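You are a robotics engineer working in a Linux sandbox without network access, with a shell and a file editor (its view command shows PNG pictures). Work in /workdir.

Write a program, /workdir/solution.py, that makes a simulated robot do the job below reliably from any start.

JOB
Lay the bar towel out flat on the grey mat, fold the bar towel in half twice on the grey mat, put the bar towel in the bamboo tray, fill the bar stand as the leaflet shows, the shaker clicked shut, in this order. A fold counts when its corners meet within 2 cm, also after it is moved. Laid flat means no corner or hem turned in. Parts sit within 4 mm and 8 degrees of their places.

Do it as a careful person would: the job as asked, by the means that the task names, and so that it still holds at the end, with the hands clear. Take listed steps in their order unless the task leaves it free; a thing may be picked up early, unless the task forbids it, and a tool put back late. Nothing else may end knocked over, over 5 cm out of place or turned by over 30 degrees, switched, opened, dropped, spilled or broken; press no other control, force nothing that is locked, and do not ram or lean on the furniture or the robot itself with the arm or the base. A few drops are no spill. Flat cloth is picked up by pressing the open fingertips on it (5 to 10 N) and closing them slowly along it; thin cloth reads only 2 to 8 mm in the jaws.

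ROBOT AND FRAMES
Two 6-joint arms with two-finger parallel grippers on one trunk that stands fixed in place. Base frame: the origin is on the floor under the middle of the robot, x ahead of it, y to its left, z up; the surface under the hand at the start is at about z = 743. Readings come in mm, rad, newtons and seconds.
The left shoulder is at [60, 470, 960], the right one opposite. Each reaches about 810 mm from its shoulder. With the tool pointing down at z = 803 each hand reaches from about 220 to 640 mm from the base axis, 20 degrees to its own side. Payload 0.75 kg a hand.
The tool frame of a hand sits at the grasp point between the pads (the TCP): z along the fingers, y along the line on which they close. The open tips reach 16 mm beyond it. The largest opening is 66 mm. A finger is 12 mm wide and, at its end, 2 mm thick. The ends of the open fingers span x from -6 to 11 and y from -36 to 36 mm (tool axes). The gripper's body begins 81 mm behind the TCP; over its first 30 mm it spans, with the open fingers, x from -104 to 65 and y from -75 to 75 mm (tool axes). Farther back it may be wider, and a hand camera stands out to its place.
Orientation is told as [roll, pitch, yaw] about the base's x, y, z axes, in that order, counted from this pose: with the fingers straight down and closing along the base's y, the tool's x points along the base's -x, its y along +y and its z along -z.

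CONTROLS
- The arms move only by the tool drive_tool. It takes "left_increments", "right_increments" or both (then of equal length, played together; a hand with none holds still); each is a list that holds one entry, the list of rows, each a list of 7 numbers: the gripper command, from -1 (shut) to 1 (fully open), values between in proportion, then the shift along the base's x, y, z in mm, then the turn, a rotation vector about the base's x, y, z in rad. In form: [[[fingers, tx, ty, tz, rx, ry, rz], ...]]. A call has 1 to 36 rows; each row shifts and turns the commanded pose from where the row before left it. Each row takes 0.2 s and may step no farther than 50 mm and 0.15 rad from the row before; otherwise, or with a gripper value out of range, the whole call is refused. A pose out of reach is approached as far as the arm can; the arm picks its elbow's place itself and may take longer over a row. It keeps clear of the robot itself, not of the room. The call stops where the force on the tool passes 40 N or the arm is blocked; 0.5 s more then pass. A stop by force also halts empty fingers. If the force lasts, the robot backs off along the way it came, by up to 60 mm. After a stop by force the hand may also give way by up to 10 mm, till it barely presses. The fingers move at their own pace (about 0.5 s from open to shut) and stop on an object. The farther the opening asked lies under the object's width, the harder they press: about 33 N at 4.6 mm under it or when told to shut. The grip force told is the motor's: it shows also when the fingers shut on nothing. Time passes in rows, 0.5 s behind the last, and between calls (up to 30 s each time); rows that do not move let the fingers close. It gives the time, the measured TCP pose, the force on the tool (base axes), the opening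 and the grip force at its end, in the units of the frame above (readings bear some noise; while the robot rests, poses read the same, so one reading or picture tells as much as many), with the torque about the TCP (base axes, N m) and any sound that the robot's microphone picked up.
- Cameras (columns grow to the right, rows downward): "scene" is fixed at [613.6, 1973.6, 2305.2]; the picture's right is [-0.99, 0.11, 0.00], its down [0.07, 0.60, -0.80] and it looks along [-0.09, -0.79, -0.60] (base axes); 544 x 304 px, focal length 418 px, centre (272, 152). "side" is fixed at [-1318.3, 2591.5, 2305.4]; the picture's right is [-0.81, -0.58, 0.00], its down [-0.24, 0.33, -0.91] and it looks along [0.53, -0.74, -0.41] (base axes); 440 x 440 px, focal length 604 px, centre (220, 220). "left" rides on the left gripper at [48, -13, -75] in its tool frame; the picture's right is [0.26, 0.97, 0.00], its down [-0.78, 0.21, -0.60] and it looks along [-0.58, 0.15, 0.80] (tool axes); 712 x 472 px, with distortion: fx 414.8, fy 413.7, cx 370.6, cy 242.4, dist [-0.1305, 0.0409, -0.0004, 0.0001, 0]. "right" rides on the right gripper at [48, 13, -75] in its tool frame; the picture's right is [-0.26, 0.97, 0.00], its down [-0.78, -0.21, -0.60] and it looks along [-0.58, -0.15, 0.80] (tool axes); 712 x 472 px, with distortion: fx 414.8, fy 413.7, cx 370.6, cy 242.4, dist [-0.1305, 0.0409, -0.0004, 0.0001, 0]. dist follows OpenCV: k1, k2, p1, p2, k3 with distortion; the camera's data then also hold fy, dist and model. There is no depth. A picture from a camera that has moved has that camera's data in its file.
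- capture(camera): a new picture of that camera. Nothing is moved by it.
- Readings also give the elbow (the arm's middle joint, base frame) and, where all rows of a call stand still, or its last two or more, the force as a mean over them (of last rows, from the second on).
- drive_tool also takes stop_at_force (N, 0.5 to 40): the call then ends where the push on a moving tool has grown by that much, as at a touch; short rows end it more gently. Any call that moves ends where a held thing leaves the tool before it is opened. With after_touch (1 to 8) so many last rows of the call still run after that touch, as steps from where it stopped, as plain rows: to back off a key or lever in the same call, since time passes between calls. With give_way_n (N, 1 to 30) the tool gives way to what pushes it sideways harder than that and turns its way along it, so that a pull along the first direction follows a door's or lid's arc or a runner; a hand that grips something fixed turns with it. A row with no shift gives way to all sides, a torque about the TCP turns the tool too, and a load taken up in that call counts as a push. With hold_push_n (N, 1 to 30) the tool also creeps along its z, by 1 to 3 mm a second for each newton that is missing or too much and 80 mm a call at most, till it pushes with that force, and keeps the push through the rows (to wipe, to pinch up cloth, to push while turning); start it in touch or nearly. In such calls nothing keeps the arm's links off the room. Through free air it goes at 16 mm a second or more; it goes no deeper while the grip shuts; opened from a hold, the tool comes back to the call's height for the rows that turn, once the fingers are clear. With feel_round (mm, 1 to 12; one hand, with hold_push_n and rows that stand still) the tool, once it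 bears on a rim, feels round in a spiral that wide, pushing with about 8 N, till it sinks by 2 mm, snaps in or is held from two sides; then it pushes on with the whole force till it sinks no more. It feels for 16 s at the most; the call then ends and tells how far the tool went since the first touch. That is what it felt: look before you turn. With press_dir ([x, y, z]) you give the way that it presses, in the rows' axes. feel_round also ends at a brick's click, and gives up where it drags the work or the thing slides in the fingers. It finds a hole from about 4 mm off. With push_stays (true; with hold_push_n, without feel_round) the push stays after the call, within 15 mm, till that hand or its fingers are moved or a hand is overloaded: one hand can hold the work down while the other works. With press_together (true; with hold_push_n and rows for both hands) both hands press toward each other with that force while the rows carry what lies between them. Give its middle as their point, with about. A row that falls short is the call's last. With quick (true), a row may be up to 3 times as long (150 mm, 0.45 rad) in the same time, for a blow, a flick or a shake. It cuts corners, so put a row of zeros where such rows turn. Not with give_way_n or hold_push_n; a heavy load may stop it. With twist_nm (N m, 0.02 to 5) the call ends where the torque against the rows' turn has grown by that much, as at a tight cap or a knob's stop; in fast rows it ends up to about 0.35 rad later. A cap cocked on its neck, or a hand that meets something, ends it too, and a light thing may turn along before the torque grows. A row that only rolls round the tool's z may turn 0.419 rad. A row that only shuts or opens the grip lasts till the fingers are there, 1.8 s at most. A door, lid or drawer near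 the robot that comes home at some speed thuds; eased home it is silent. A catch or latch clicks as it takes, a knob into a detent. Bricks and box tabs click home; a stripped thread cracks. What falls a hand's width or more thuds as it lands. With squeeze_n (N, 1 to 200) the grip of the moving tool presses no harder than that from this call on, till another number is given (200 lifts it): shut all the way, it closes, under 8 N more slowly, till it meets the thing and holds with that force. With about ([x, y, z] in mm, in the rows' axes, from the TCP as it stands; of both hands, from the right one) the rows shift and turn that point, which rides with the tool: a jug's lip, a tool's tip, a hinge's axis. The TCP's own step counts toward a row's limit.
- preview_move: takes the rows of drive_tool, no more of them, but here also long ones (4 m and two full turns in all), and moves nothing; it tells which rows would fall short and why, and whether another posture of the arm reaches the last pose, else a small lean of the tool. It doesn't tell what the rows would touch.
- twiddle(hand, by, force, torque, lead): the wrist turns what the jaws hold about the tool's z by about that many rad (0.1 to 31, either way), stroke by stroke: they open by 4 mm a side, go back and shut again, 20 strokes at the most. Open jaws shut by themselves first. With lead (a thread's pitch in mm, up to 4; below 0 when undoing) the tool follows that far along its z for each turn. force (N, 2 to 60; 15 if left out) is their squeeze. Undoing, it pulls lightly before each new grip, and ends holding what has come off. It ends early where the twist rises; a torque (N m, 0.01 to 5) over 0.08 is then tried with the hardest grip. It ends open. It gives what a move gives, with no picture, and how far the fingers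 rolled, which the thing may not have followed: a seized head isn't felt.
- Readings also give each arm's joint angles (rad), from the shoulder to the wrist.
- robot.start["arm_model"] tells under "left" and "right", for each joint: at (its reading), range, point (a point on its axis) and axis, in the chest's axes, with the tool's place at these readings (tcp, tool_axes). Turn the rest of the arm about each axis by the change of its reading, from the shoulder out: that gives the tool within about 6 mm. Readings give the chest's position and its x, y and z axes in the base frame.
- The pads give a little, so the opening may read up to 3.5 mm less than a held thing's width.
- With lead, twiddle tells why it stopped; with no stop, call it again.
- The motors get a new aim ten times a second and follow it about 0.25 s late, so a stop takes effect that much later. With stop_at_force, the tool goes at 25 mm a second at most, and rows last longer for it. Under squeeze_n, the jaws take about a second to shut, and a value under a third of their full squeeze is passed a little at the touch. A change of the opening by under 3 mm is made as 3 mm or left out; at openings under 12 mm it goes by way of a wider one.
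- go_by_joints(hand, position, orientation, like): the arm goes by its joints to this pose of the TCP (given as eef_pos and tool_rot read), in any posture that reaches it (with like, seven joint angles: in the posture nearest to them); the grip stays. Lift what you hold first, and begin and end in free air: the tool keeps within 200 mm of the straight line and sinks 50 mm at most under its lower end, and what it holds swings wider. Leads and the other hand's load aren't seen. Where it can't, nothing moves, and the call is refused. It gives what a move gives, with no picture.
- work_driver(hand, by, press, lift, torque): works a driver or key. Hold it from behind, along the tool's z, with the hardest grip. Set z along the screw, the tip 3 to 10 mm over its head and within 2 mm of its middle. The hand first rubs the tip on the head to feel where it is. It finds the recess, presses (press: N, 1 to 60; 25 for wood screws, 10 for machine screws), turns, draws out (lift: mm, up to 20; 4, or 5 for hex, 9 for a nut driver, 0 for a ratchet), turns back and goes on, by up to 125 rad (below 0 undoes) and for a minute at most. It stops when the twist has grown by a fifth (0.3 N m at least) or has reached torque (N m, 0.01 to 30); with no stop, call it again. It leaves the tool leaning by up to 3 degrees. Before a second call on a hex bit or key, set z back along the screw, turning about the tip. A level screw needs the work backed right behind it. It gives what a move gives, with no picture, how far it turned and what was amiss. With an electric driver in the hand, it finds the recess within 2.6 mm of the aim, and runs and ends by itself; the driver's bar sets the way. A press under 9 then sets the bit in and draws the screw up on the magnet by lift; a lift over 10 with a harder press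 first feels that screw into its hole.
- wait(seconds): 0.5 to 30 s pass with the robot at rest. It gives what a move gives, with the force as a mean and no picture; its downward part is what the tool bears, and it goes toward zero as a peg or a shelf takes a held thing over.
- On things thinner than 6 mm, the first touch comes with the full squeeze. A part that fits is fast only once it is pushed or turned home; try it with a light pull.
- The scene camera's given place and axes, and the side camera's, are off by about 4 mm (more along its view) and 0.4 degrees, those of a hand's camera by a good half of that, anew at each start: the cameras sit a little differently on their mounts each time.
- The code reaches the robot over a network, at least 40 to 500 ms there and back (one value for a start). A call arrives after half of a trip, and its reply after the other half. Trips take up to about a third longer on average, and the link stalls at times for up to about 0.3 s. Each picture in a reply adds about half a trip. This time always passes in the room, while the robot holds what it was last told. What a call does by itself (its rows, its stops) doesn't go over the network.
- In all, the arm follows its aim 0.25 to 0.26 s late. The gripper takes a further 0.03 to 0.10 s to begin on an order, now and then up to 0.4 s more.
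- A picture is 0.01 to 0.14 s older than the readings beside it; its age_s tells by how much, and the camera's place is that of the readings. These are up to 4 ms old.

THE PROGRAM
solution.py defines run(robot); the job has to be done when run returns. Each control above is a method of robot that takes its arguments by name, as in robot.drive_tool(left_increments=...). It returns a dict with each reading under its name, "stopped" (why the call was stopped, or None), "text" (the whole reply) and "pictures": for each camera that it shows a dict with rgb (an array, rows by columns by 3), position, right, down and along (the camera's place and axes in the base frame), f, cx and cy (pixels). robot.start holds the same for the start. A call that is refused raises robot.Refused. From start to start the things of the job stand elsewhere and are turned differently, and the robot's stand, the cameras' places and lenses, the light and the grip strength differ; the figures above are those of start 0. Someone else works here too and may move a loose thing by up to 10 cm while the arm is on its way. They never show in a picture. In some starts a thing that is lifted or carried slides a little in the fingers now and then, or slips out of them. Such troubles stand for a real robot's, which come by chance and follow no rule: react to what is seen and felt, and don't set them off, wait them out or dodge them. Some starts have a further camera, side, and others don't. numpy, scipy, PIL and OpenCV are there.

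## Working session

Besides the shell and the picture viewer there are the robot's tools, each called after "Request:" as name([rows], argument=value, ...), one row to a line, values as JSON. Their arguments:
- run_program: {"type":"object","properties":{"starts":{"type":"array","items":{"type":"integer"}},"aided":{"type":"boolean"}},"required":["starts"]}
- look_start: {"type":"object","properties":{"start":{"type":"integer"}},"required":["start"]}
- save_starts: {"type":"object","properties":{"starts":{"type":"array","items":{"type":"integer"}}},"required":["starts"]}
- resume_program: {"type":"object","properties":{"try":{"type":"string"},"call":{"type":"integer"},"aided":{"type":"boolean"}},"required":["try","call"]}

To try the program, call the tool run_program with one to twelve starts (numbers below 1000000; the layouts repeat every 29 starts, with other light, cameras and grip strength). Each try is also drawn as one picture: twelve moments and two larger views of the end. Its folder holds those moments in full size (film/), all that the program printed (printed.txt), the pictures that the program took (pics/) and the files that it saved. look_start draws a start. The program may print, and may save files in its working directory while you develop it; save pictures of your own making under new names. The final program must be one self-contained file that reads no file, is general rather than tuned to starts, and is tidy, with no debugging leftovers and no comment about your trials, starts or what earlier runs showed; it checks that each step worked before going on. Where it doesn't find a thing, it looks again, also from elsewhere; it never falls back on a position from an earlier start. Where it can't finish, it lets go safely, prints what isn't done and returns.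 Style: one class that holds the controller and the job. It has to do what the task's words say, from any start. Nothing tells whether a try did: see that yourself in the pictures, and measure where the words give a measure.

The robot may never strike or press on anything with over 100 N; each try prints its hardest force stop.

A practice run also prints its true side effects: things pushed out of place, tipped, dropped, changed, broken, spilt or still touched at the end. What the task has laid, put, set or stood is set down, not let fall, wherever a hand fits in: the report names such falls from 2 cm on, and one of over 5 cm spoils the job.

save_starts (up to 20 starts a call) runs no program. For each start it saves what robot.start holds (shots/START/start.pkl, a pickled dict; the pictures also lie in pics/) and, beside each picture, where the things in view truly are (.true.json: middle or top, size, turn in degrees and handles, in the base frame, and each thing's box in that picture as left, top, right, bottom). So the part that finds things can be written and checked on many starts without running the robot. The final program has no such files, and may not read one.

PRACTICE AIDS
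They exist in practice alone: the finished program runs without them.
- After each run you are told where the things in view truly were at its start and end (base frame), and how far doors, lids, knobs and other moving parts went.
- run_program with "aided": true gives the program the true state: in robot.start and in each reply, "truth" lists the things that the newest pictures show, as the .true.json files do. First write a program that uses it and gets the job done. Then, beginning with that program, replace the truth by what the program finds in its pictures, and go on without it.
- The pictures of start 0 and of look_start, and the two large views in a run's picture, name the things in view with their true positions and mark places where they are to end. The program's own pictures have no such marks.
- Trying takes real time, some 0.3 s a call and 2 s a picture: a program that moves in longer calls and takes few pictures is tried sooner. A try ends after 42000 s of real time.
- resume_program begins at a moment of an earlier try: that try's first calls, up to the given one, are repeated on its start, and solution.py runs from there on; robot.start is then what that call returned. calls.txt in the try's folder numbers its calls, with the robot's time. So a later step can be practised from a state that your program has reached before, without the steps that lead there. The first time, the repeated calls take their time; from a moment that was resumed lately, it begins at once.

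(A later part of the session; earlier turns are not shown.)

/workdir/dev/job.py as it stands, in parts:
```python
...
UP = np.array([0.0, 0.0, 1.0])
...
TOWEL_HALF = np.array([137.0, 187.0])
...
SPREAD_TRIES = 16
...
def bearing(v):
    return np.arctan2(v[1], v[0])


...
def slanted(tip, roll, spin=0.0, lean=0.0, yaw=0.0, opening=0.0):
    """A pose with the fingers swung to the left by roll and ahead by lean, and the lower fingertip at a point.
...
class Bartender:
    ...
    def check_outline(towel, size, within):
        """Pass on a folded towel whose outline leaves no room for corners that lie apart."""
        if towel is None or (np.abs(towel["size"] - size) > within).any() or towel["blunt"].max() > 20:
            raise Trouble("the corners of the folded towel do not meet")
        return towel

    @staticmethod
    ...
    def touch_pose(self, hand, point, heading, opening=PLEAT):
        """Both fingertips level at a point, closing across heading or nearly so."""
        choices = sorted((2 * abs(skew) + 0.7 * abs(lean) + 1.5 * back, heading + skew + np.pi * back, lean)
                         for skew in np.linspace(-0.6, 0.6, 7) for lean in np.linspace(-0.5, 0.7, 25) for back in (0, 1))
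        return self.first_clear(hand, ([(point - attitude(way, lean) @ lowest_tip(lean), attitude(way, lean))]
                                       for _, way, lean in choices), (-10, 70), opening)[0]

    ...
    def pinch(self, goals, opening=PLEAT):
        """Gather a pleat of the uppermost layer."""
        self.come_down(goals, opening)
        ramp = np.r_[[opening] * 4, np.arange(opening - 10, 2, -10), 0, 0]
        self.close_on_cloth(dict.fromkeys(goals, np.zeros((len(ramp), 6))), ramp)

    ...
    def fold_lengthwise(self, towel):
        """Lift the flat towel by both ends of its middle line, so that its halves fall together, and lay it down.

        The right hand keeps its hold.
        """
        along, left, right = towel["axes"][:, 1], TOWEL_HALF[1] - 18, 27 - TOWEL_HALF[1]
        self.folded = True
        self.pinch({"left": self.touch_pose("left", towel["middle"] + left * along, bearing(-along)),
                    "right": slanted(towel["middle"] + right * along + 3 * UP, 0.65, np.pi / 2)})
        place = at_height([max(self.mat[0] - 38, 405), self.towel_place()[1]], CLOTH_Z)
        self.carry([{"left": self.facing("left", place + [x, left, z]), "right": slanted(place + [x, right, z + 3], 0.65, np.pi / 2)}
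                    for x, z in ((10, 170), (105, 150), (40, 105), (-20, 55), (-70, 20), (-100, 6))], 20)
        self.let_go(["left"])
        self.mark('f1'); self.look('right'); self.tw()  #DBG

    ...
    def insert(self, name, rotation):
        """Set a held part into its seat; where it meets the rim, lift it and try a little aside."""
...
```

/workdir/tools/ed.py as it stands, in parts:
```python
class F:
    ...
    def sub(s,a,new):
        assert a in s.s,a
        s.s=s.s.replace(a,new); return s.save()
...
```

```bash
cd /workdir && cat tools/ed.py tools/topc.py tools/ov.py tools/lg.py tools/pp.py; python3 - <<'E'
import sys; sys.path.insert(0,'tools')
from ed import *
f=F('40_towel.py')
f.sub('''                return towel
            if attempt == SPREAD_TRIES''','''                return dict(towel, far=hems[1])
            if attempt == SPREAD_TRIES''')
f.sub('''        along, left, right = towel["axes"][:, 1], TOWEL_HALF[1] - 18, 27 - TOWEL_HALF[1]
        self.folded = True
        self.pinch({"left": self.touch_pose("left", towel["middle"] + left * along, bearing(-along)),
                    "right": slanted(towel["middle"] + right * along + 3 * UP, 0.65, np.pi / 2)})
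''','''        (across, along, _), left, right = towel["axes"].T, TOWEL_HALF[1] - 18, 27 - TOWEL_HALF[1]
        middle = {hand: towel["middle"] + np.clip((corner["point"] - towel["middle"]) @ across - TOWEL_HALF[0], -7, 0) * across
                  for hand, corner in towel["far"].items()}
        self.folded = True
        self.pinch({"left": self.touch_pose("left", middle["left"] + left * along, bearing(-along)),
                    "right": slanted(middle["right"] + right * along - 2 * across + 3 * UP, 0.65, np.pi / 2)})
''')
E
python3 tools/build.py; grep -n "far=hems" dev/job.py
```

```text
class F:
    def __init__(s,p): s.p='/workdir/src/'+p; s.s=open(s.p).read()
    def rep(s,a,b,new):
        i=s.s.index(a); j=s.s.index(b,i+1) if b else len(s.s); s.s=s.s[:i]+new+s.s[j:]; return s.save()
    def sub(s,a,new):
        assert a in s.s,a
        s.s=s.s.replace(a,new); return s.save()
    def save(s): open(s.p,'w').write(s.s); return s
# top-corner check on the tray and mat views
import sys; sys.path[:0]=['/workdir/dev','/workdir/tools']
from rig import *; from mont import mont
def patches(view,towel):
    across,along=np.mgrid[25:90,0:115]
    points=towel['middle']+np.dstack([across,along])@towel['axes'].T[:2]
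    return on_chart(view['tint'],points),on_chart(view['towel'],points)>0.5
def short(view,towel):
    tint,inside=patches(view,towel)
    cloth=np.median(tint[inside])
    white=np.clip(1-tint/cloth,0,1)*grow(inside,-2)
    white=ndimage.uniform_filter1d(white,5,0)
    track=[white[:,:8].mean(1).argmax()]*6
    level=white[track[0],:8].mean()
    for v in range(6,white.shape[1]):
        lo=max(track[-5]-2,0); u=lo+white[lo:track[-5]+3,v].argmax()
        if white[u,v]<0.6*level: break
        track.append(u)
    return np.flatnonzero(inside[max(track[-1]-5,0):].any(0)).max()-len(track),track,white
if __name__=='__main__':
  ims=[];L=[]
  for d in sorted(sum((glob.glob('/workdir/runs/'+g) for g in sys.argv[2:]),[])):
    txt=open(d+'/out.txt').read().split('\n'); s=d.split('start')[1]
    ns=[int(l[1:l.index(']')]) for l in txt if 'RECT' in l and abs(float(l.split('[')[2].split()[0])-140)<25 and abs(float(l.split('[')[2].split(']')[0].split()[1])-190)<20]
    if not ns: continue
    b=Off(sorted(glob.glob(f'/workdir/runs/*_start{s}/state_*_cal.pkl'))[-1]); b.say=lambda*a:None
    for n in ns:
        fs=sorted(f for f in glob.glob(d+'/v/*') if int(os.path.basename(f)[:4])<=n)[-2:]
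        vs=[b.see_towel(loadv(f)) for f in fs]; b.truth=vs[1]['truth']; C=b.corners()
        if norm(C[:,None]-C).max()>100: continue
        if (C[0,1]<b.mat[1]-220)!=(sys.argv[1]=='tray'): continue
        t=b.measure_towel(vs); r=[short(v,t) for v in vs]
        K=(C-t['middle'])@t['axes']; K=K[np.argsort(K[:,2])]
        print(d[14:],n,t['size'].round(),'short',[round(b.top_shortfall(v,t)) for v in vs],'true d',int(norm(C[:,None]-C).max()),(K[:,:2]-t['size']/2).round().astype(int).tolist())
        row=[]
        for v,(sh,tr,w) in zip(vs,r):
            across,along=np.mgrid[-75:90,0:115]; P=t['middle']+np.dstack([across,along])@t['axes'].T[:2]
            im=np.dstack([sample(v['rgb'][...,k].astype(np.float32),project(v,P)) for k in(2,1,0)]).astype(np.uint8)
            for j,u in enumerate(tr): im[u+100,j]=(0,0,255)
            row.append(im)
        ims.append(cv2.resize(np.hstack(row),None,fx=2,fy=2)); L.append(d[14:].replace('start','')+' %d'%norm(C[:,None]-C).max())
  mont(ims,'/workdir/view/a.jpg',5,330,L)
# ov.py RUN : one-line-ish overview per start
import sys,re,glob,numpy as np
for d in sorted(glob.glob(f'/workdir/runs/{sys.argv[1]}_start*')):
    o=[];T=None
    for l in open(d+'/out.txt'):
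        m=re.match(r'\[(\d+)\] +(.*)',l.rstrip())
        if not m:
            if 'Error' in l: o.append(l.strip())
            continue
        n,t=m[1],m[2]
        if t.startswith('TRUE'): T=np.array(eval(t[5:t.index(']]')+2])); op=t[t.index(']]')+2:].split()[0]
        D=lambda: int(np.linalg.norm(T[:,None,:2]-T[None,:,:2],axis=-1).max()) if T is not None else -1
        if t.startswith('any corner'): o.append(f'{n}:A{t.split()[3]}')
        elif t.startswith('end len'): o.append('t%d'%float(t.split()[2]))
        elif t.startswith('flap'): o.append('W'+t.split()[1])
        elif t.startswith('MARK laid'): o.append('L')
        elif t.startswith('MARK flat'): o.append(f'{n}:FLAT({op if T is not None else ""})')
        elif t.startswith('short'): o.append(f'{n}:d{D()}{t[6:].replace(" ","")}')
        elif t.startswith('Trouble'): o.append(f'{n}!'+' '.join(t.split(':')[1].replace('the ','').split()[-5:])+'!')
        elif t.startswith(('DONE','TOWEL FAILED','BAR DONE')): o.append(t[:12]+'\n   ')
    print(d.split('start')[1],' '.join(o).strip())
# lg.py RUN start [from] [to]: compact log
import sys,re
for s in sys.argv[2].split(','):
  print('==',s); o=[]
  for l in open(f'/workdir/runs/{sys.argv[1]}_start{s}/out.txt'):
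    l=re.sub(r'np\.float\d+','',l.rstrip()); m=re.match(r'\[(\d+)\] +(.*)',l)
    if not m:
        if 'Trouble:' in l or 'Error' in l: o.append('\n'+l)
        continue
    n,t=int(m[1]),m[2]
    if n<int((sys.argv+[0,0])[3] or 66) or n>int((sys.argv+[0,0])[4] or 9999) or t.startswith(('down','Traceback','tray ')): continue
    t=re.sub(r'(\d\.\d\d)\d+',r'\1',t); t=re.sub(r"[{}'():]",'',t); t=re.sub(r'\.(?!\d)|\.0\b','',t)
    if t.startswith('TRUE'): t='T '+t[5:].replace('], [','|').replace(', ',' ').strip('[').replace(']]',';')
    if t.startswith('MARK'): t='*'+t.split()[1]
    if t.startswith('taut'): t=' '.join(t.split()[:4])
    t=re.sub(r' +',' ',t).strip()
    if o and o[-1]==' '+t: continue
    o.append(' '+t if t.startswith(('T ','pinch','flat?')) else f'\n{n} {t}' if not t.startswith(('*','take','taut','hem')) else f' {n}:{t}')
  print(''.join(o).strip())
# pp.py cols width run_startS:n[,n..] ...
import sys; sys.path[:0]=['/workdir/dev','/workdir/tools']
from rig import *; from mont import mont
ims=[];L=[]
for a in sys.argv[3:]:
    r,ns=a.split(':'); r=r.replace('_','_start')
    for n in ns.split(','):
        for f in glob.glob(f'/workdir/runs/{r}/v/{int(n):04d}*'):
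            ims.append(loadv(f)['rgb'][::-1,::-1,::-1].copy()); L.append(f.split('start')[1][:-4])
mont(ims,'/workdir/view/a.jpg',int(sys.argv[1]),int(sys.argv[2]),L)
1290:                return dict(towel, far=hems[1])
```

```bash
cd /workdir && cat src/10_arm.py; sed -n 1,262p src/05_funcs.py | grep -A1 '^def ' | grep -v '^--' | cut -c1-150
```

```text
class Bartender:
    """Controls the two arms and does the job."""

    def __init__(self, robot):
        self.robot = robot
        self.now = robot.start
        self.arm = {hand: self.read_arm(robot.start, hand) for hand in HANDS}
        self.error = {hand: np.zeros(len(ARM_ERROR)) for hand in HANDS}
        self.slack = {hand: np.zeros(6) for hand in HANDS}
        self.opening = {hand: FULL_OPENING for hand in HANDS}
        self.mount = {hand: self.read_mount(robot.start, hand) for hand in HANDS}
        self.finger_shadow = {}
        self.mat = None
        self.mat_yaw = 0.0
        self.dice = np.random.default_rng(0)
        self.inset = {}
        self.last_grip = None
        self.folded = False
        self.parts = {}
        self.tray = None
        self.stand = None
        self.seated = []
        self.held = None
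        self.clicks = 0
        #INIT

    # ------------------------------------------------------------------ kinematics

    @staticmethod
    def read_arm(start, hand):
        model = start["arm_model"][hand]
        chest = np.array(start["chest position"])
        return {"at": np.array(model["at"])[JOINTS], "range": np.array(model["range"])[JOINTS],
                "points": np.array(model["point"])[JOINTS] + chest, "axes": unit(np.array(model["axis"])[JOINTS]),
                "tcp": np.array(model["tcp"]) + chest,
                "tool": Rotation.from_matrix(np.array(model["tool_axes"]).T).as_matrix()}

    @staticmethod
    def read_pose(reply, hand):
        rotation = Rotation.from_euler("xyz", reply[hand + "_tool_rot"]).as_matrix() @ FINGERS_DOWN
        return np.array(reply[hand + "_eef_pos"], float), rotation

    def read_mount(self, start, hand):
        picture = start["pictures"][hand]
        position, rotation = self.read_pose(start, hand)
        axes = Rotation.from_matrix(np.c_[picture["right"], picture["down"], picture["along"]]).as_matrix()
        return rotation.T @ (picture["position"] - position), rotation.T @ axes

    def chain(self, hand, joints):
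        """The arm as its motors tell it: TCP, tool rotation, and a point and the axis of each joint."""
        arm = self.arm[hand]
        steps = turn(arm["axes"] * (joints - arm["at"])[:, None])
        rotation, shift = np.eye(3), np.zeros(3)
        points, axes = np.empty((6, 3)), np.empty((6, 3))
        for i, step in enumerate(steps):
            points[i] = rotation @ arm["points"][i] + shift
            axes[i] = rotation @ arm["axes"][i]
            rotation = rotation @ step
            shift = points[i] - rotation @ arm["points"][i]
        return rotation @ arm["tcp"] + shift, rotation @ arm["tool"], points, axes

    def weight_torque(self, hand, joints):
        _, rotation, points, axes = self.chain(hand, joints)
        centres = np.array([points[1:3].mean(0), points[[2, 4]].mean(0), points[4] + rotation @ [10, 0, 80]])
        borne = np.array([0.8, 0.7, 0.8]) * (np.arange(6)[:, None] <= [1, 2, 5])
        lever = borne @ centres - borne.sum(1)[:, None] * points
        return 9.81e-3 * (lever[:, 0] * axes[:, 1] - lever[:, 1] * axes[:, 0])

    def invert(self, hand, pose, joints):
        """Refine joint angles at which the chain nearly takes a pose."""
        for _ in range(2):
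            position, rotation, points, axes = self.chain(hand, joints)
            miss = np.r_[(pose[0] - position) / 300, turn_vector(pose[1] @ rotation.T)]
            jacobian = np.c_[np.cross(axes, position - points) / 300, axes]
            joints = joints + np.linalg.solve(jacobian @ jacobian.T + 2e-3 * np.eye(6), jacobian @ miss)
        return joints

    def joints(self, hand):
        return self.invert(hand, self.read_pose(self.now, hand), np.array(self.now[hand + "_joint angles"])[JOINTS])

    def true_pose(self, hand, joints, error=None, torque=None):
        error = self.error[hand] if error is None else error
        torque = self.weight_torque(hand, joints) if torque is None else torque
        position, rotation, _, _ = self.chain(hand, joints + error[:6] + error[6:12] * torque)
        return position + error[12:], rotation

    def pose(self, hand):
        return self.true_pose(hand, self.joints(hand))

    def tip(self, hand):
        position, rotation = self.pose(hand)
        return position + rotation @ TIP

    def shoulder(self, hand):
        return self.arm[hand]["points"][1]

    def outward(self, hand, point):
        """Heading from a hand's shoulder to a point."""
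        return bearing(np.asarray(point)[:2] - self.shoulder(hand)[:2])

    def posture(self, hand, pose, near=None):
        """Closed-form joint angles with the elbow up, and the forearm rolled least or nearest to given angles."""
        arm = self.arm[hand]
        shoulder, elbow, wrist = arm["points"][[1, 2, 4]]
        upper, lower = norm(elbow - shoulder), norm(wrist - elbow)

        def arm_angles(span):
            length = norm(span)
            lift = np.arccos((upper ** 2 + length ** 2 - lower ** 2) / (2 * upper * length))
            bend = np.arccos((length ** 2 - upper ** 2 - lower ** 2) / (2 * upper * lower))
            return np.array([arm["axes"][0, 2] * bearing(span), np.arccos(span[2] / length) - lift, bend])

        span = pose[0] - norm(arm["tcp"] - wrist) * pose[1][:, 2] - shoulder
        if not 130 < norm(span) < upper + lower - (7 if near is None else 2):
            return None
        joints = np.r_[arm["at"][:3] + arm_angles(span) - arm_angles(wrist - shoulder), 0, 0, 0]
        _, rotation, _, axes = self.chain(hand, joints)
        frame = np.c_[axes[3], axes[4], np.cross(axes[3], axes[4])]
        m = frame.T @ pose[1] @ rotation.T @ frame
        roll, pitch, spin = np.arctan2(m[1, 0], -m[2, 0]), np.arccos(min(m[0, 0], 1)), np.arctan2(m[0, 1], m[0, 2])
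        if abs(wrap(roll - (0 if near is None else near[3]))) > np.pi / 2:
            roll, pitch, spin = wrap(roll + np.pi), -pitch, wrap(spin + np.pi)
        joints[3:] = roll, pitch, spin * np.sign(axes[3] @ axes[5])
        return joints

    def reach(self, hand, pose, near=None):
        """Joint readings at which the hand truly takes a pose, or None if it cannot with ease."""
        error = self.error[hand]
        joints = self.posture(hand, (pose[0] - error[12:], pose[1]), near)
        low, high = (self.arm[hand]["range"] + [0.1, -0.1]).T
        if joints is None or (joints < low).any() or (joints > high).any():
            return None
        exact = self.invert(hand, (pose[0] - error[12:], pose[1]), joints)
        return exact - error[:6] - error[6:12] * self.weight_torque(hand, exact)

    def in_reach(self, hand, pose, rises):
        """Whether a hand can take a pose at several heights, without a flip of its wrist between them."""
        postures = [self.reach(hand, raised(pose, rise)) for rise in rises]
        return all(joints is not None for joints in postures) and np.ptp(postures, axis=0).max() < 1

    def aloft(self, hand, point, rotation=None, spare=8.0):
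        """A pose at a point in the air, tipped outward no more than it takes to get there with some reach to spare."""
        point = np.asarray(point, float)
        outward = self.outward(hand, point)
        for tilt in np.arange(0.0, 1.3, 0.05):
            tipped = turn(tilt * compass(outward - np.pi / 2)) @ (attitude(outward) if rotation is None else rotation)
            if self.reach(hand, (point + spare * unit(point - self.shoulder(hand)), tipped)) is not None:
                break
        return point, tipped

    # ------------------------------------------------------------------ motion

    def gap(self, hand):
        return self.now[hand + "_finger_gap"]

    def force(self, hand):
        return np.array(self.now.get(hand + "_mean force", self.now[hand + "_contact_force"]))

    def drive(self, steps, openings=None, **options):
        """Send rows of (shift, turn) for one or both hands. Tells why they were stopped, if they were."""
        rows, before = {}, {hand: self.joints(hand) for hand in steps}
        for hand, step in steps.items():
            wanted = np.broadcast_to((openings or {}).get(hand, self.opening[hand]), len(step))
            rows[hand] = np.c_[np.clip(wanted / FULL_OPENING * 2 - 1, -1, 1), step]
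            self.opening[hand] = float(wanted[-1])
        for first in range(0, max(map(len, rows.values())), 36):
            batch = {hand + "_increments": [row[first:first + 36].tolist()] for hand, row in rows.items()}
            self.now = self.robot.drive_tool(**batch, **options)
            self.clicks += any(sound in str(self.now.get("heard")) for sound in ("snap", "click"))
            if self.now["stopped"]:
                break
        for hand, joints in before.items():
            moved = self.joints(hand) - joints
            self.slack[hand] = np.where(np.abs(moved) > 0.008, np.sign(moved), self.slack[hand])
        return self.now["stopped"]

    def aim_of(self, hand, joints, slack):
        """The commanded pose that holds the joints there, against their friction and the arm's weight."""
        torque = self.weight_torque(hand, joints)
        return self.chain(hand, joints + slack * (JOINT_PLAY + LOAD_PLAY * np.abs(torque)) - JOINT_GIVE * torque)[:2]

    def follow(self, tracks, openings=None, **options):
        """Lead the joints through equally long lists of angles, taking up their play on the way."""
        steps, slack = {}, dict(self.slack)
        for hand, track in tracks.items():
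            last = self.joints(hand)
            aims = [self.aim_of(hand, last, slack[hand])]
            for joints in track:
                slack[hand] = np.clip(slack[hand] + (joints - last) * 4 / JOINT_PLAY, -1, 1)
                aims.append(self.aim_of(hand, joints, slack[hand]))
                last = joints
            steps[hand] = increments(aims)
        sizes = [np.maximum(norm(step[:, :3]) / 49, norm(step[:, 3:]) / 0.147) for step in steps.values()]
        pieces = np.max(sizes, axis=0).astype(int) + 1
        stopped = self.drive({hand: np.repeat(step / pieces[:, None], pieces, axis=0) for hand, step in steps.items()},
                             {hand: np.repeat(row, pieces) for hand, row in (openings or {}).items()}, **options)
        self.slack = slack
        return stopped

    def glide(self, paths, step=35.0, **options):
        """Move hands in straight lines through equally long lists of poses, by about step each row."""
        last = {hand: self.pose(hand) for hand in paths}
        tracks = {hand: [self.joints(hand)] for hand in paths}
        for poses in zip(*paths.values()):
            legs = {hand: (pose[0] - last[hand][0], turn_vector(pose[1] @ last[hand][1].T))
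                    for hand, pose in zip(paths, poses)}
            count = int(max(max(norm(shift) / step, norm(spin) / max(0.13, step / 330)) for shift, spin in legs.values())) + 1
            for hand, (shift, spin) in legs.items():
                for part in np.arange(1, count + 1) / count:
                    pose = last[hand][0] + part * shift, turn(part * spin) @ last[hand][1]
                    joints = self.reach(hand, pose, tracks[hand][-1])
                    if joints is None and part < 1:
                        nearer = pose[0] + 12 * unit(self.shoulder(hand) - pose[0])
                        joints = self.reach(hand, (nearer, pose[1]), tracks[hand][-1])
                    if joints is None:
                        raise Trouble(f"the {hand} hand cannot reach {np.round(pose[0])}")
                    tracks[hand].append(joints)
            last = dict(zip(paths, poses))
        return self.follow({hand: track[1:] for hand, track in tracks.items()}, **options)

    def swing(self, goals):
        """Move hands through free air by evenly turning their joints, and again if a straight wrist held them up."""
        ends = {hand: self.reach(hand, pose) for hand, pose in goals.items()}
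        for hand, end in ends.items():
            if end is None:
                raise Trouble(f"the {hand} hand cannot reach {np.round(goals[hand][0])}")
        for _ in range(3):
            rows = max(max(np.abs(end - self.joints(hand)).max() / 0.14, norm(goals[hand][0] - self.pose(hand)[0]) / 40)
                       for hand, end in ends.items())
            tracks = {hand: np.linspace(self.joints(hand), end, int(rows) + 2)[1:] for hand, end in ends.items()}
            if self.follow(tracks) or "out of reach" not in self.now["text"]:
                return

    def settle(self, goals, within=1.5, tries=3):
        """Correct what the soft joints left undone."""
        for _ in range(tries):
            off = {hand: [pose] for hand, pose in goals.items() if norm(self.pose(hand)[0] - pose[0]) > within}
            if not off:
                return
            self.glide(off)

    def shift(self, hands, offset, **options):
        poses = {hand: self.pose(hand) for hand in hands}
        return self.glide({hand: [(pose[0] + offset, pose[1])] for hand, pose in poses.items()}, **options)

    def set_fingers(self, hands, opening, rows):
        for _ in range(2):
            ramps = {hand: np.linspace(self.gap(hand), opening, rows + 1)[1:] for hand in hands}
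            if not self.drive({hand: np.zeros((rows, 6)) for hand in hands}, ramps):
                return

    def pause(self, seconds):
        self.now = self.robot.wait(seconds=seconds)
def norm(v):
    return np.linalg.norm(v, axis=-1)
def unit(v):
    v = np.asarray(v, float)
def turn(vector):
    return Rotation.from_rotvec(vector).as_matrix()
def turn_vector(matrix):
    return Rotation.from_matrix(matrix).as_rotvec()
def wrap(angle):
    return (angle + np.pi) % (2 * np.pi) - np.pi
def bearing(v):
    return np.arctan2(v[1], v[0])
def compass(angle):
    return np.stack([np.cos(angle), np.sin(angle), np.zeros_like(angle)], axis=-1)
def at_height(point, z):
    return np.array([point[0], point[1], z], float)
def attitude(heading, lean=0.0, spin=0.0):
    """Tool rotation with the fingers swung by lean from straight down toward heading, then spun about them."""
def increments(poses):
    """Rows of shift and turn that lead through poses."""
def pressing(force):
    """The options of a move during which the tool presses down."""
def sample(image, pixels):
    """Interpolated values of a one-channel image at (column, row) places of any shape."""
def soften(residuals, scale):
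    """Residuals under a Cauchy loss, so that outliers weigh little in a least-squares fit."""
def correlation(a, b):
    return unit((a - a.mean()).ravel()) @ unit((b - b.mean()).ravel())
def lens_rays(view, pixels):
    """Rays through pixels, in the camera's axes."""
def rays(view, pixels):
    return unit(lens_rays(view, pixels) @ view["axes"].T)
def on_level(view, pixels, z):
    """Where the rays through pixels meet the level plane at height z."""
def project(view, points):
    """Pixels of points; those behind the camera or far beside its view land well outside the picture."""
def in_picture(view, pixels, margin=4):
    size = np.array(view["rgb"].shape[1::-1])
def meet(origins, directions):
    """The point nearest to several rays, and its largest distance from them."""
def disc(radius):
    return cv2.getStructuringElement(cv2.MORPH_ELLIPSE, (2 * radius + 1, 2 * radius + 1))
def grow(mask, radius):
    """Dilate a mask, or erode it for a negative radius."""
def magenta(rgb):
    """How far a colour lies from green: high for the towel, near zero for greys, low for wood, lowest for gold."""
def chart(view, image, z):
    """A picture redrawn on the level plane at height z, indexed by x and y in mm from CHART_ORIGIN."""
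def on_chart(image, points):
    return sample(image.astype(np.float32, copy=False), (np.asarray(points) - CHART_ORIGIN)[..., 1::-1])
def chart_points(cells, z):
    return np.c_[cells, np.full(len(cells), z)] + CHART_ORIGIN
def largest_patch(mask):
    labels, count = ndimage.label(mask)
def fit_line(points):
    """Middle and direction (from the first point toward the last) of a line through points, and their scatter."""
def outline(mask, z):
    """Points 1 mm apart, anticlockwise around a patch of the chart."""
def rectangle(points):
    """Middle, axes (nearest to the base's) and size of a patch that is about rectangular."""
def depth_in(profile, points):
    """How far points lie inside a round part, given in the part's own axes; negative outside."""
def hidden_by(profile, eye, points, behind=False):
    """Whether a round part lies on the lines of sight before points, or also behind them; all in the part's axes."""
def ring(height, radius):
    """Points about 4 mm apart on a level circle, and its tangents there."""
def silhouette(profile, eye):
    """Points and tangents of a round part's outline and top rim as seen from an eye, in the part's axes."""
def hand_shape(opening):
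    """Points on the fingers and on the front faces of the gripper's body and cameras, in the tool frame."""
def placed(pose, points):
    return pose[0] + points @ pose[1].T
def raised(pose, height):
    return pose[0] + height * UP, pose[1]
def lowest_tip(lean):
    """The point in the tool frame with which leaning fingers touch a level surface."""
def slanted(tip, roll, spin=0.0, lean=0.0, yaw=0.0, opening=0.0):
    """A pose with the fingers swung to the left by roll and ahead by lean, and the lower fingertip at a point.
def slow_closing(opening):
    return np.r_[[opening] * 6, np.arange(opening - 7, 5, -7), 0, 0]
def edge_pose(point, inward, rotation, thickness, opening):
    """A pose with the inner fingertip at a point on cloth of some thickness, and the outer one down on the mat."""
def grip_pose(name, foot, heading, lean):
    rotation = attitude(heading, lean)
def grip_width(name):
    return 2 * np.interp(GRIPS[name][0] + 3, *PROFILES[name].T)
```

```bash
cd /workdir && grep -v 'lower' runs/090_start100/out.txt | sed -n '/MARK bar/,$p' | cut -c1-170 | head -90
```

```text
[245] MARK bar t 448.6
[254] bar {'stand': 95, 'tin': 89, 'dome': 94, 'cap': 79, 'jigger': 40, 'bottle': 86, 'muddler': 81}
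[262] bar {'stand': 74, 'tin': 76, 'dome': 93, 'cap': 78, 'jigger': 86, 'bottle': 84, 'muddler': 77}
[262] plan tin 33.82 [ 11.5  30.  340. ]
[264] stand [-0.   1.2 -1.3 -0.1] 769.52 1.0
[266] check tin [ 0.3 -0.4  0. ] 0.94 [-1.5 -1.1  0. ] 0
[275] grip 56.6 55.38
[275] MARK heldtin t 516.4
[280] side [-3.4 -2.3  2.2] 0.95
[281] held [ 0.7 -0.3  1.2 -2.5 -0.1] 0.89 [ 0.7 -0.3  1.3 -2.6 -0.1] 0.88 [-1.5 -0.5  1.8] [-1.9  0.5] 2
[293] height 0 2.28 0
[298] stand [ 0.8  0.1 -0.1  0.2] 769.41 0.99
[298] check tin [ 2.4 -0.4  0. ] 0.85 [-0.8 -0.1 -0.5] 0
[298] plan dome 33.72 [ 11.5  10.  340. ]
[300] stand [-0.5  0.1 -0.1  0.3] 769.34 0.95
[300] check tin [0.3 0.2 0. ] 0.92 [-1.   0.1 -0.5] 0
[302] check dome [0.6 0.  0. ] 0.99 [-0.6 -1.1  0.2] 0
[310] grip 34.2 24.05
[310] Trouble: the fingers missed the dome None [405.5 315.4 792.3]
[322] bar {'stand': 88, 'dome': 91, 'cap': 74, 'jigger': 45, 'bottle': 83, 'muddler': 81}
[330] bar {'stand': 70, 'dome': 75, 'cap': 75, 'jigger': 81, 'bottle': 77, 'muddler': 72}
[330] plan dome 33.72 [ 11.5  10.  340. ]
[332] stand [-0.1  1.1 -1.  -0.1] 769.93 0.86
[332] check tin [ 2.8 -0.2  0. ] 0.87 [-0.7 -0.2 -1. ] 0
[334] check dome [0.3 0.3 0. ] 0.99 [-1.  -0.6  0.2] 0
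[342] grip 25.6 24.05
[342] MARK helddome t 628.4
[347] side [-2.7 -0.8  2.6] 0.95
[348] held [-0.7  0.  -2.4  0.3 -0. ] 0.82 [-0.5  0.  -2.6  0.1 -0. ] 0.81 [-0.9 -0.   1.8] [0.6 0.1] 0
[356] height 0 3.9 0
[357] press 10 [-0.   0.1 -1.2] [4.6, 0.1, 13.7] 1 None
[360] plan cap 30.35 [ 11.5 100.  340. ]
[362] stand [ 0.8  0.2 -0.4  0.2] 769.49 0.94
[362] check dome [1.8 0.3 0. ] 0.81 [ 2.  -0.8 -2.2] 0
[364] check cap [-0.4 -0.9  0. ] 0.89 [-0.7 -1.7  0.5] 0
[372] grip 33.0 33.6
[372] MARK heldcap t 672.5
[377] side [-1.4 -1.5  1.9] 0.95
[378] held [ 0.9 -0.1  3.4  0.1  0.1] 0.82 [ 0.8 -0.1  3.8  0.3  0.3] 0.81 [-1.7 -0.3  1.4] [ 0.4 -0.3] 1
[382] height 0 16.11 0
[385] side [-1.5 -1.6  2.1] 0.95
[386] held [0.3 0.  0.1 1.6 0. ] 0.75 [ 0.1 -0.   0.2  4.3  0.1] 0.81 [-1.6 -0.1  0.9] [ 2.2 -1. ] 5
[395] height 1 7.97 0
[398] side [-1.5 -0.7  2.1] 0.95
[399] held [ 0.9  0.  -0.   1.3  0. ] 0.49 [-0.2 -0.1 -0.4 13.8 -0.3] 0.77 [-0.7 -0.5  1.1] [14.8 -5.5] 16
[406] height 2 10.71 0
[409] side [-1.6 -1.4  1.9] 0.95
[410] held [ 1.   0.1 -0.4  1.7 -0.1] 0.39 [ 0.3 -0.  -0.8 10.7 -0.2] 0.77 [-1.4 -0.4  1.6] [24.7 -8.2] 27
[417] height 3 10.81 0
[420] side [-1.6 -1.8  1.7] 0.95
[421] held [-0.   0.  -0.1  1.2 -0.1] 0.77 [-0.   0.  -0.   1.9 -0.2] 0.76 [-1.7 -0.7  1.9] [25.4 -8.7] 28
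[429] height 4 10.77 0
[432] side [-1.7 -1.6  2. ] 0.95
[433] held [ 0.2  0.1 -0.4  2.2 -0. ] 0.65 [ 0.1  0.  -0.5  4.6  0.3] 0.73 [-1.4  0.   2.1] [ 29.7 -10.4] 33
[440] height 5 11.23 0
[445] side [-3.2 -3.4  2. ] 0.96
[446] held [-0.7  0.1  1.2  0.8  0.1] 0.65 [-1.   0.2  2.1  1.3  0.2] 0.73 [-0.5 -0.8  0.1] [-6.  31.3] 34
[449] Trouble: the cap did not go into its place None [319.1 329.7 773.8]
[461] bar {'stand': 85, 'cap': 70, 'jigger': 42, 'bottle': 73, 'muddler': 74}
[469] bar {'stand': 73, 'cap': 77, 'jigger': 90, 'bottle': 74, 'muddler': 71}
[469] plan cap 31.74 [ 11.5   0.  340. ]
[471] stand [ 0.   1.3 -1.2  0. ] 770.23 0.87
[471] check dome [ 4.8 -0.7  0. ] 0.81 [ 1.5 -1.5 -2. ] 0
[473] check cap [1.2 0.7 0. ] 0.98 [-0.3 -0.7  0.5] 0
[481] grip 32.6 33.6
[481] MARK heldcap t 816.2
[486] side [-1.8 -0.3  2.2] 0.93
[487] held [ 0.3 -0.2 -2.7  0.  -0. ] 0.66 [ 0.6 -0.3 -3.1  0.5  0. ] 0.72 [-1.7 -0.6  2. ] [ 0.7 -0.2] 0
[493] height 0 15.17 0
[496] side [-2.3 -0.   2.4] 0.93
[497] held [ 0.2  0.2 -0.2  0.9  0. ] 0.59 [-0.5  0.1 -0.3  8.1  0.5] 0.69 [-1.8  0.3  2.2] [ 8.7 -3.6] 9
[502] height 1 15.63 0
[505] side [-2.1 -0.6  2.6] 0.93
[506] held [-0.1  0.1 -0.   0.  -0. ] 0.75 [-0.1  0.1 -0.  -0.  -0.1] 0.75 [-1.5  0.1  1.6] [ 8.5 -3.3] 8
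[514] height 2 16.05 0
[517] side [-2.7 -1.1  2.8] 0.93
[518] held [-0.1  0.   0.1  1.  -0. ] 0.71 [-0.2 -0.   0.1  2.8  0.2] 0.72 [-2.1 -0.1  2.3] [ 9.2 -3.9] 12
[526] height 3 7.28 0
[529] side [-1.8 -1.2  2. ] 0.95
[530] held [-0.  -0.  -0.1  0.6 -0.1] 0.72 [-0.1 -0.1 -0.1  1.3 -0.1] 0.7 [-1.6 -0.2  2.2] [ 9.8 -4.1] 11
[536] height 4 15.85 0
[539] side [-2.2 -0.8  2. ] 0.94
[540] held [-0.1 -0.  -0.2  0.7 -0.1] 0.72 [-0.1 -0.  -0.2  1.2 -0.2] 0.71 [-1.5 -0.3  1.4] [10.4 -4.7] 11
[548] height 5 15.03 0
[553] side [-3.3 -2.5  2.4] 0.95
[554] held [-0.5 -0.   0.5  0.8 -0. ] 0.52 [-0.5 -0.1  0.6  1.3 -0. ] 0.55 [-0.8 -1.4  1.8] [11.6 -0.1] 12
[559] Trouble: the cap did not go into its place None [323.7 305.  765.5]
[571] bar {'stand': 82, 'cap': 64, 'jigger': 0, 'bottle': 83, 'muddler': 80}
[579] bar {'stand': 70, 'cap': 73, 'jigger': 82, 'bottle': 80, 'muddler': 72}
[579] plan cap 31.67 [ 11.5   0.  340. ]
```

```bash
cd /workdir && cat > tools/ins.py <<'E'
# ins.py GLOB.. : tries per insertion, grips, troubles
import sys,re,glob
for d in sorted(sum((glob.glob('/workdir/runs/'+g) for g in sys.argv[1:]),[])):
    o=[];on=False
    for l in open(d+'/out.txt'):
        m=re.match(r'\[(\d+)\] +(.*)',l.rstrip())
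        if not m:
            if 'Error' in l or 'Trouble' in l: o.append(l.strip())
            continue
        t=m[2]; w=t.split()
        if t.startswith('plan'): o.append('|'+w[1][:3]); on=True
        elif not on: continue
        elif t.startswith('grip') and abs(float(w[1])-float(w[2]))>3: o.append('g%d'%float(w[1]))
        elif t.startswith('height'): o.append('%d'%float(w[2]))
        elif t.startswith('press'): o.append('p')
        elif t.startswith('Trouble'): o.append('!'+' '.join(t.split(' None')[0].replace('the ','').split()[1:5])+'!')
        elif 'DONE' in t: o.append(t[:14]+' n'+m[1])
    print(d[14:].replace('start',''),' '.join(o).replace(' p','p'))
E
python3 tools/ins.py '090_*' '081_*' '070_*' 2>/dev/null
```

```text
(no output)
```

```bash
cd /workdir && python3 tools/ins.py '090_*' '081_*' ; grep -h 'check dome\|check tin\|plan cap\|plan dome' runs/090_*/out.txt runs/081_*/out.txt | grep -A1 'plan' | grep check | cut -c1-90; ls runs | grep -E '^03[6-9]' | tr '\n' ' '
```

```text
081_58 |tin 1 |dom 2pp |cap 1p |jig 2 |bot 1 |mud 1 BAR DONE n529
081_59 |tin 2 |dom 3pp |cap 3p |jig g30 0 |bot 1 |mud 23 1 BAR DONE n470
081_61 |tin 0 |dom 3p |cap 2 |jig 0 |bot 1 |mud 0 BAR DONE n412
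081_62 |tin 1 |dom 1p |cap 3p |jig 0 |bot 0 |mud 0 BAR DONE n648
081_67 |tin 1 |dom g34 !fingers missed dome! |dom 2p |cap 2p |jig 0 |bot 0 |mud 1 BAR DONE n743
081_68 |tin 2 |dom 3p |cap 2p |jig -1 |bot 1 |mud 1 BAR DONE n824
081_70 |tin g45 !fingers missed tin! |tin 1 |dom 3pp |cap 2p |jig 0 |bot 1 |mud 2 BAR DONE n787
081_71 |tin 1 |dom 2p |cap 3p |jig 0 |bot 0 |mud 1 BAR DONE n592
081_72 |tin 1 |dom 3p |cap 2p |jig 1 |bot 0 |mud 1 BAR DONE n407
081_73 |tin 1 |dom 3p |cap 14 15 15 2p |jig 1 |bot 1 |mud 2 BAR DONE n572
090_100 |tin 2 |dom g34 !fingers missed dome! |dom 3p |cap 16 7 10 10 10 11 !cap did not go! |cap 15 15 16 7 15 15 !cap did not go! |cap 15 14 15 5pp |jig 0 |bot !bottle slipped or was! |bot 0 |mud 1 BAR DONE n798
090_101 |tin 1 |dom 3p |cap 15 2p |jig 1 |bot 1 |mud 3 BAR DONE n422
090_102 |tin 8 3 |dom 4p |cap 16 16 16 3p |jig 0 |bot 2 |mud 2 BAR DONE n827
090_103 |tin 0 |dom g34 !fingers missed dome! |dom g35 !fingers missed dome! |dom g35 !fingers missed dome! |dom 1p |cap 14 3p |jig 0 |bot 0 |mud 0 BAR DONE n631
090_104 |tin 1 |dom 2pp |cap 2p |jig 1 |bot 1 |mud 1 BAR DONE n415
090_87 |tin 1 |dom 3p |cap 2p |jig 24 24 23 24 25 25 !jigger did not go! |jig -2 |bot 0 |mud 1 BAR DONE n609
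090_88 |tin 2 |dom 3pp |cap 4p |jig 1 |bot 1 |mud 1 BAR DONE n419
090_90 |tin 0 |dom 2p |cap g23 !fingers missed cap! |cap 2p |jig g30 0 |bot 0 |mud 0 BAR DONE n616
090_91 |tin !tin slipped or was! |tin 0 |dom 0p |cap 2p |jig 0 |bot 1 |mud 1 BAR DONE n442
090_96 |tin g45 !fingers missed tin! |tin 1 |dom 1p |cap 1p |jig -1 |bot 22 1 |mud 0 BAR DONE n447
090_97 |tin 1 |dom 1 |cap 1p |jig 0 |bot 2 |mud 2 BAR DONE n412
090_99 |tin g45 !fingers missed tin! |tin 1 |dom 2p |cap 2p |jig 0 |bot 1 |mud 1 BAR DONE n479
[300] check tin [0.3 0.2 0. ] 0.92 [-1.   0.1 -0.5] 0
[332] check tin [ 2.8 -0.2  0. ] 0.87 [-0.7 -0.2 -1. ] 0
[362] check dome [1.8 0.3 0. ] 0.81 [ 2.  -0.8 -2.2] 0
[471] check dome [ 4.8 -0.7  0. ] 0.81 [ 1.5 -1.5 -2. ] 0
[581] check dome [ 2.7 -1.   0. ] 0.83 [ 0.9 -0.5 -1.9] 0
[224] check tin [0.3 0.1 0. ] 0.73 [ 0.4  0.5 -3.7] 0
[254] check dome [ 2.  -0.1  0. ] 0.83 [ 4.1  0.1 -3.9] 0
[611] check tin [ 0.2 -0.2  0. ] 0.7 [ 2.  -1.6 -3.8] 0
[642] check dome [ 2.8 -0.2  0. ] 0.84 [ 5.7 -1.5 -4.2] 0
[358] check tin [ 0.4 -0.2  0. ] 0.69 [ 0.8 -1.6 -1.8] 0
[382] check tin [-2.4  0.8  0. ] 0.64 [ 1.  -0.9 -1.6] 0
[406] check tin [0.5 1.  0. ] 0.73 [ 0.7 -1.5 -0.1] 0
[430] check tin [-2.4  1.2  0. ] 0.64 [ 0.8 -1.4 -0.5] 0
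[461] check dome [2.  0.1 0. ] 0.81 [ 4.3 -1.7 -1.2] 0
[224] check tin [-0.1 -0.   0. ] 0.66 [ 0.8 -0.5 -1.7] 0
[255] check dome [1.1 0.1 0. ] 0.85 [ 2.2 -0.2 -2.7] 0
[317] check tin [0.1 0.1 0. ] 0.71 [-0.5 -0.7 -1.4] 0
[348] check dome [ 1.5 -0.   0. ] 0.74 [ 1.5 -0.8 -2.1] 0
[233] check tin [0.1 0.  0. ] 0.66 [ 1.4  0.4 -3.2] 0
[263] check dome [1.8 0.5 0. ] 0.8 [ 2.6 -0.2 -3.8] 0
[401] check tin [-0.  0.  0.] 0.76 [ 0.3 -2.  -0.1] 0
[432] check dome [ 0.7 -0.   0. ] 0.9 [ 1.1 -1.2 -0.7] 0
[457] check dome [1.9 2.2 0. ] 0.87 [ 1.3 -1.6  0. ] 0
[251] check tin [-0. -0.  0.] 0.68 [ 0.8 -1.1 -0.5] 0
[283] check dome [1.2 0.2 0. ] 0.79 [ 2. -1. -1.] 0
[247] check tin [-0.2  0.2  0. ] 0.82 [-0.1 -0.7  0.6] 0
[278] check dome [-0.2 -0.4 -0. ] 0.84 [-0.2 -0.2 -0.3] 0
[227] check tin [ 0.2 -0.   0. ] 0.86 [ 3.2 -1.6 -4.4] 0
[256] check dome [1.2 0.  0. ] 0.71 [ 4.9 -0.9 -4.8] 0
[295] check tin [0.3 0.  0. ] 0.8 [ 0.2  0.3 -0.5] 0
[325] check dome [0.2 0.2 0. ] 0.85 [ 2.   0.1 -1.7] 0
[335] check tin [-0.  -0.1  0. ] 0.8 [ 0.4 -0.5 -1.3] 0
[366] check dome [0.7 0.2 0. ] 0.83 [ 1.7 -0.4 -1.9] 0
[267] check tin [-0.3  0.   0. ] 0.68 [ 0.7 -0.3 -1.9] 0
[298] check dome [1.3 0.1 0. ] 0.84 [ 3.  -0.7 -3.2] 0
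[223] check tin [-0.  -0.3  0. ] 0.72 [-0.3 -0.3 -0.6] 0
[253] check dome [ 1.3 -0.2  0. ] 0.81 [ 1.3 -0.7 -1. ] 0
[457] check tin [0.1 0.1 0. ] 0.65 [-0.2 -1.  -0.3] 0
[489] check dome [1.7 0.2 0. ] 0.81 [ 1.3 -0.7 -1.2] 0
[531] check tin [-0.  -0.1  0. ] 0.87 [-1.3  0.5  0.7] 0
[556] check tin [-0.9 -1.6  0. ] 0.74 [-0.4  0.5  0.2] 0
[586] check dome [ 0.7 -0.1  0. ] 0.75 [-1.6  0.4 -0.7] 0
[638] check tin [ 0.4 -0.1  0. ] 0.82 [ 2.4 -0.2 -4.2] 0
[668] check dome [0.9 0.3 0. ] 0.69 [ 4.1 -0.1 -4.7] 0
[600] check tin [0.1 0.  0. ] 0.74 [ 0.1 -0.6 -1.1] 0
[631] check dome [0.4 0.1 0. ] 0.87 [ 1.4 -0.5 -1.8] 0
[405] check tin [-0.1 -0.   0. ] 0.85 [ 1.3 -0.9 -1.4] 0
[436] check dome [ 1.3 -0.4  0. ] 0.85 [ 3.  -1.8 -2.3] 0
[223] check tin [ 0.3 -0.1  0. ] 0.78 [ 1.3 -0.9 -2.5] 0
[255] check dome [ 2.2  0.1 -0. ] 0.79 [ 2.7 -1.  -3.1] 0
[355] check tin [ 0.1 -0.2  0. ] 0.72 [ 2.1 -1.  -3.8] 0
[385] check dome [2.7 0.4 0. ] 0.84 [ 5.2 -1.2 -3.5] 0
036_start1 036_start19 036_start8 036_start9 037_start0 037_start1 037_start10 037_start11 037_start12 037_start13 037_start15 037_start3 037_start4 037_start6 037_start7 037_start8 038_start12 038_start15 038_start3 038_start8 038_start9 039_start14 039_start17 039_start8 039_start9 
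```

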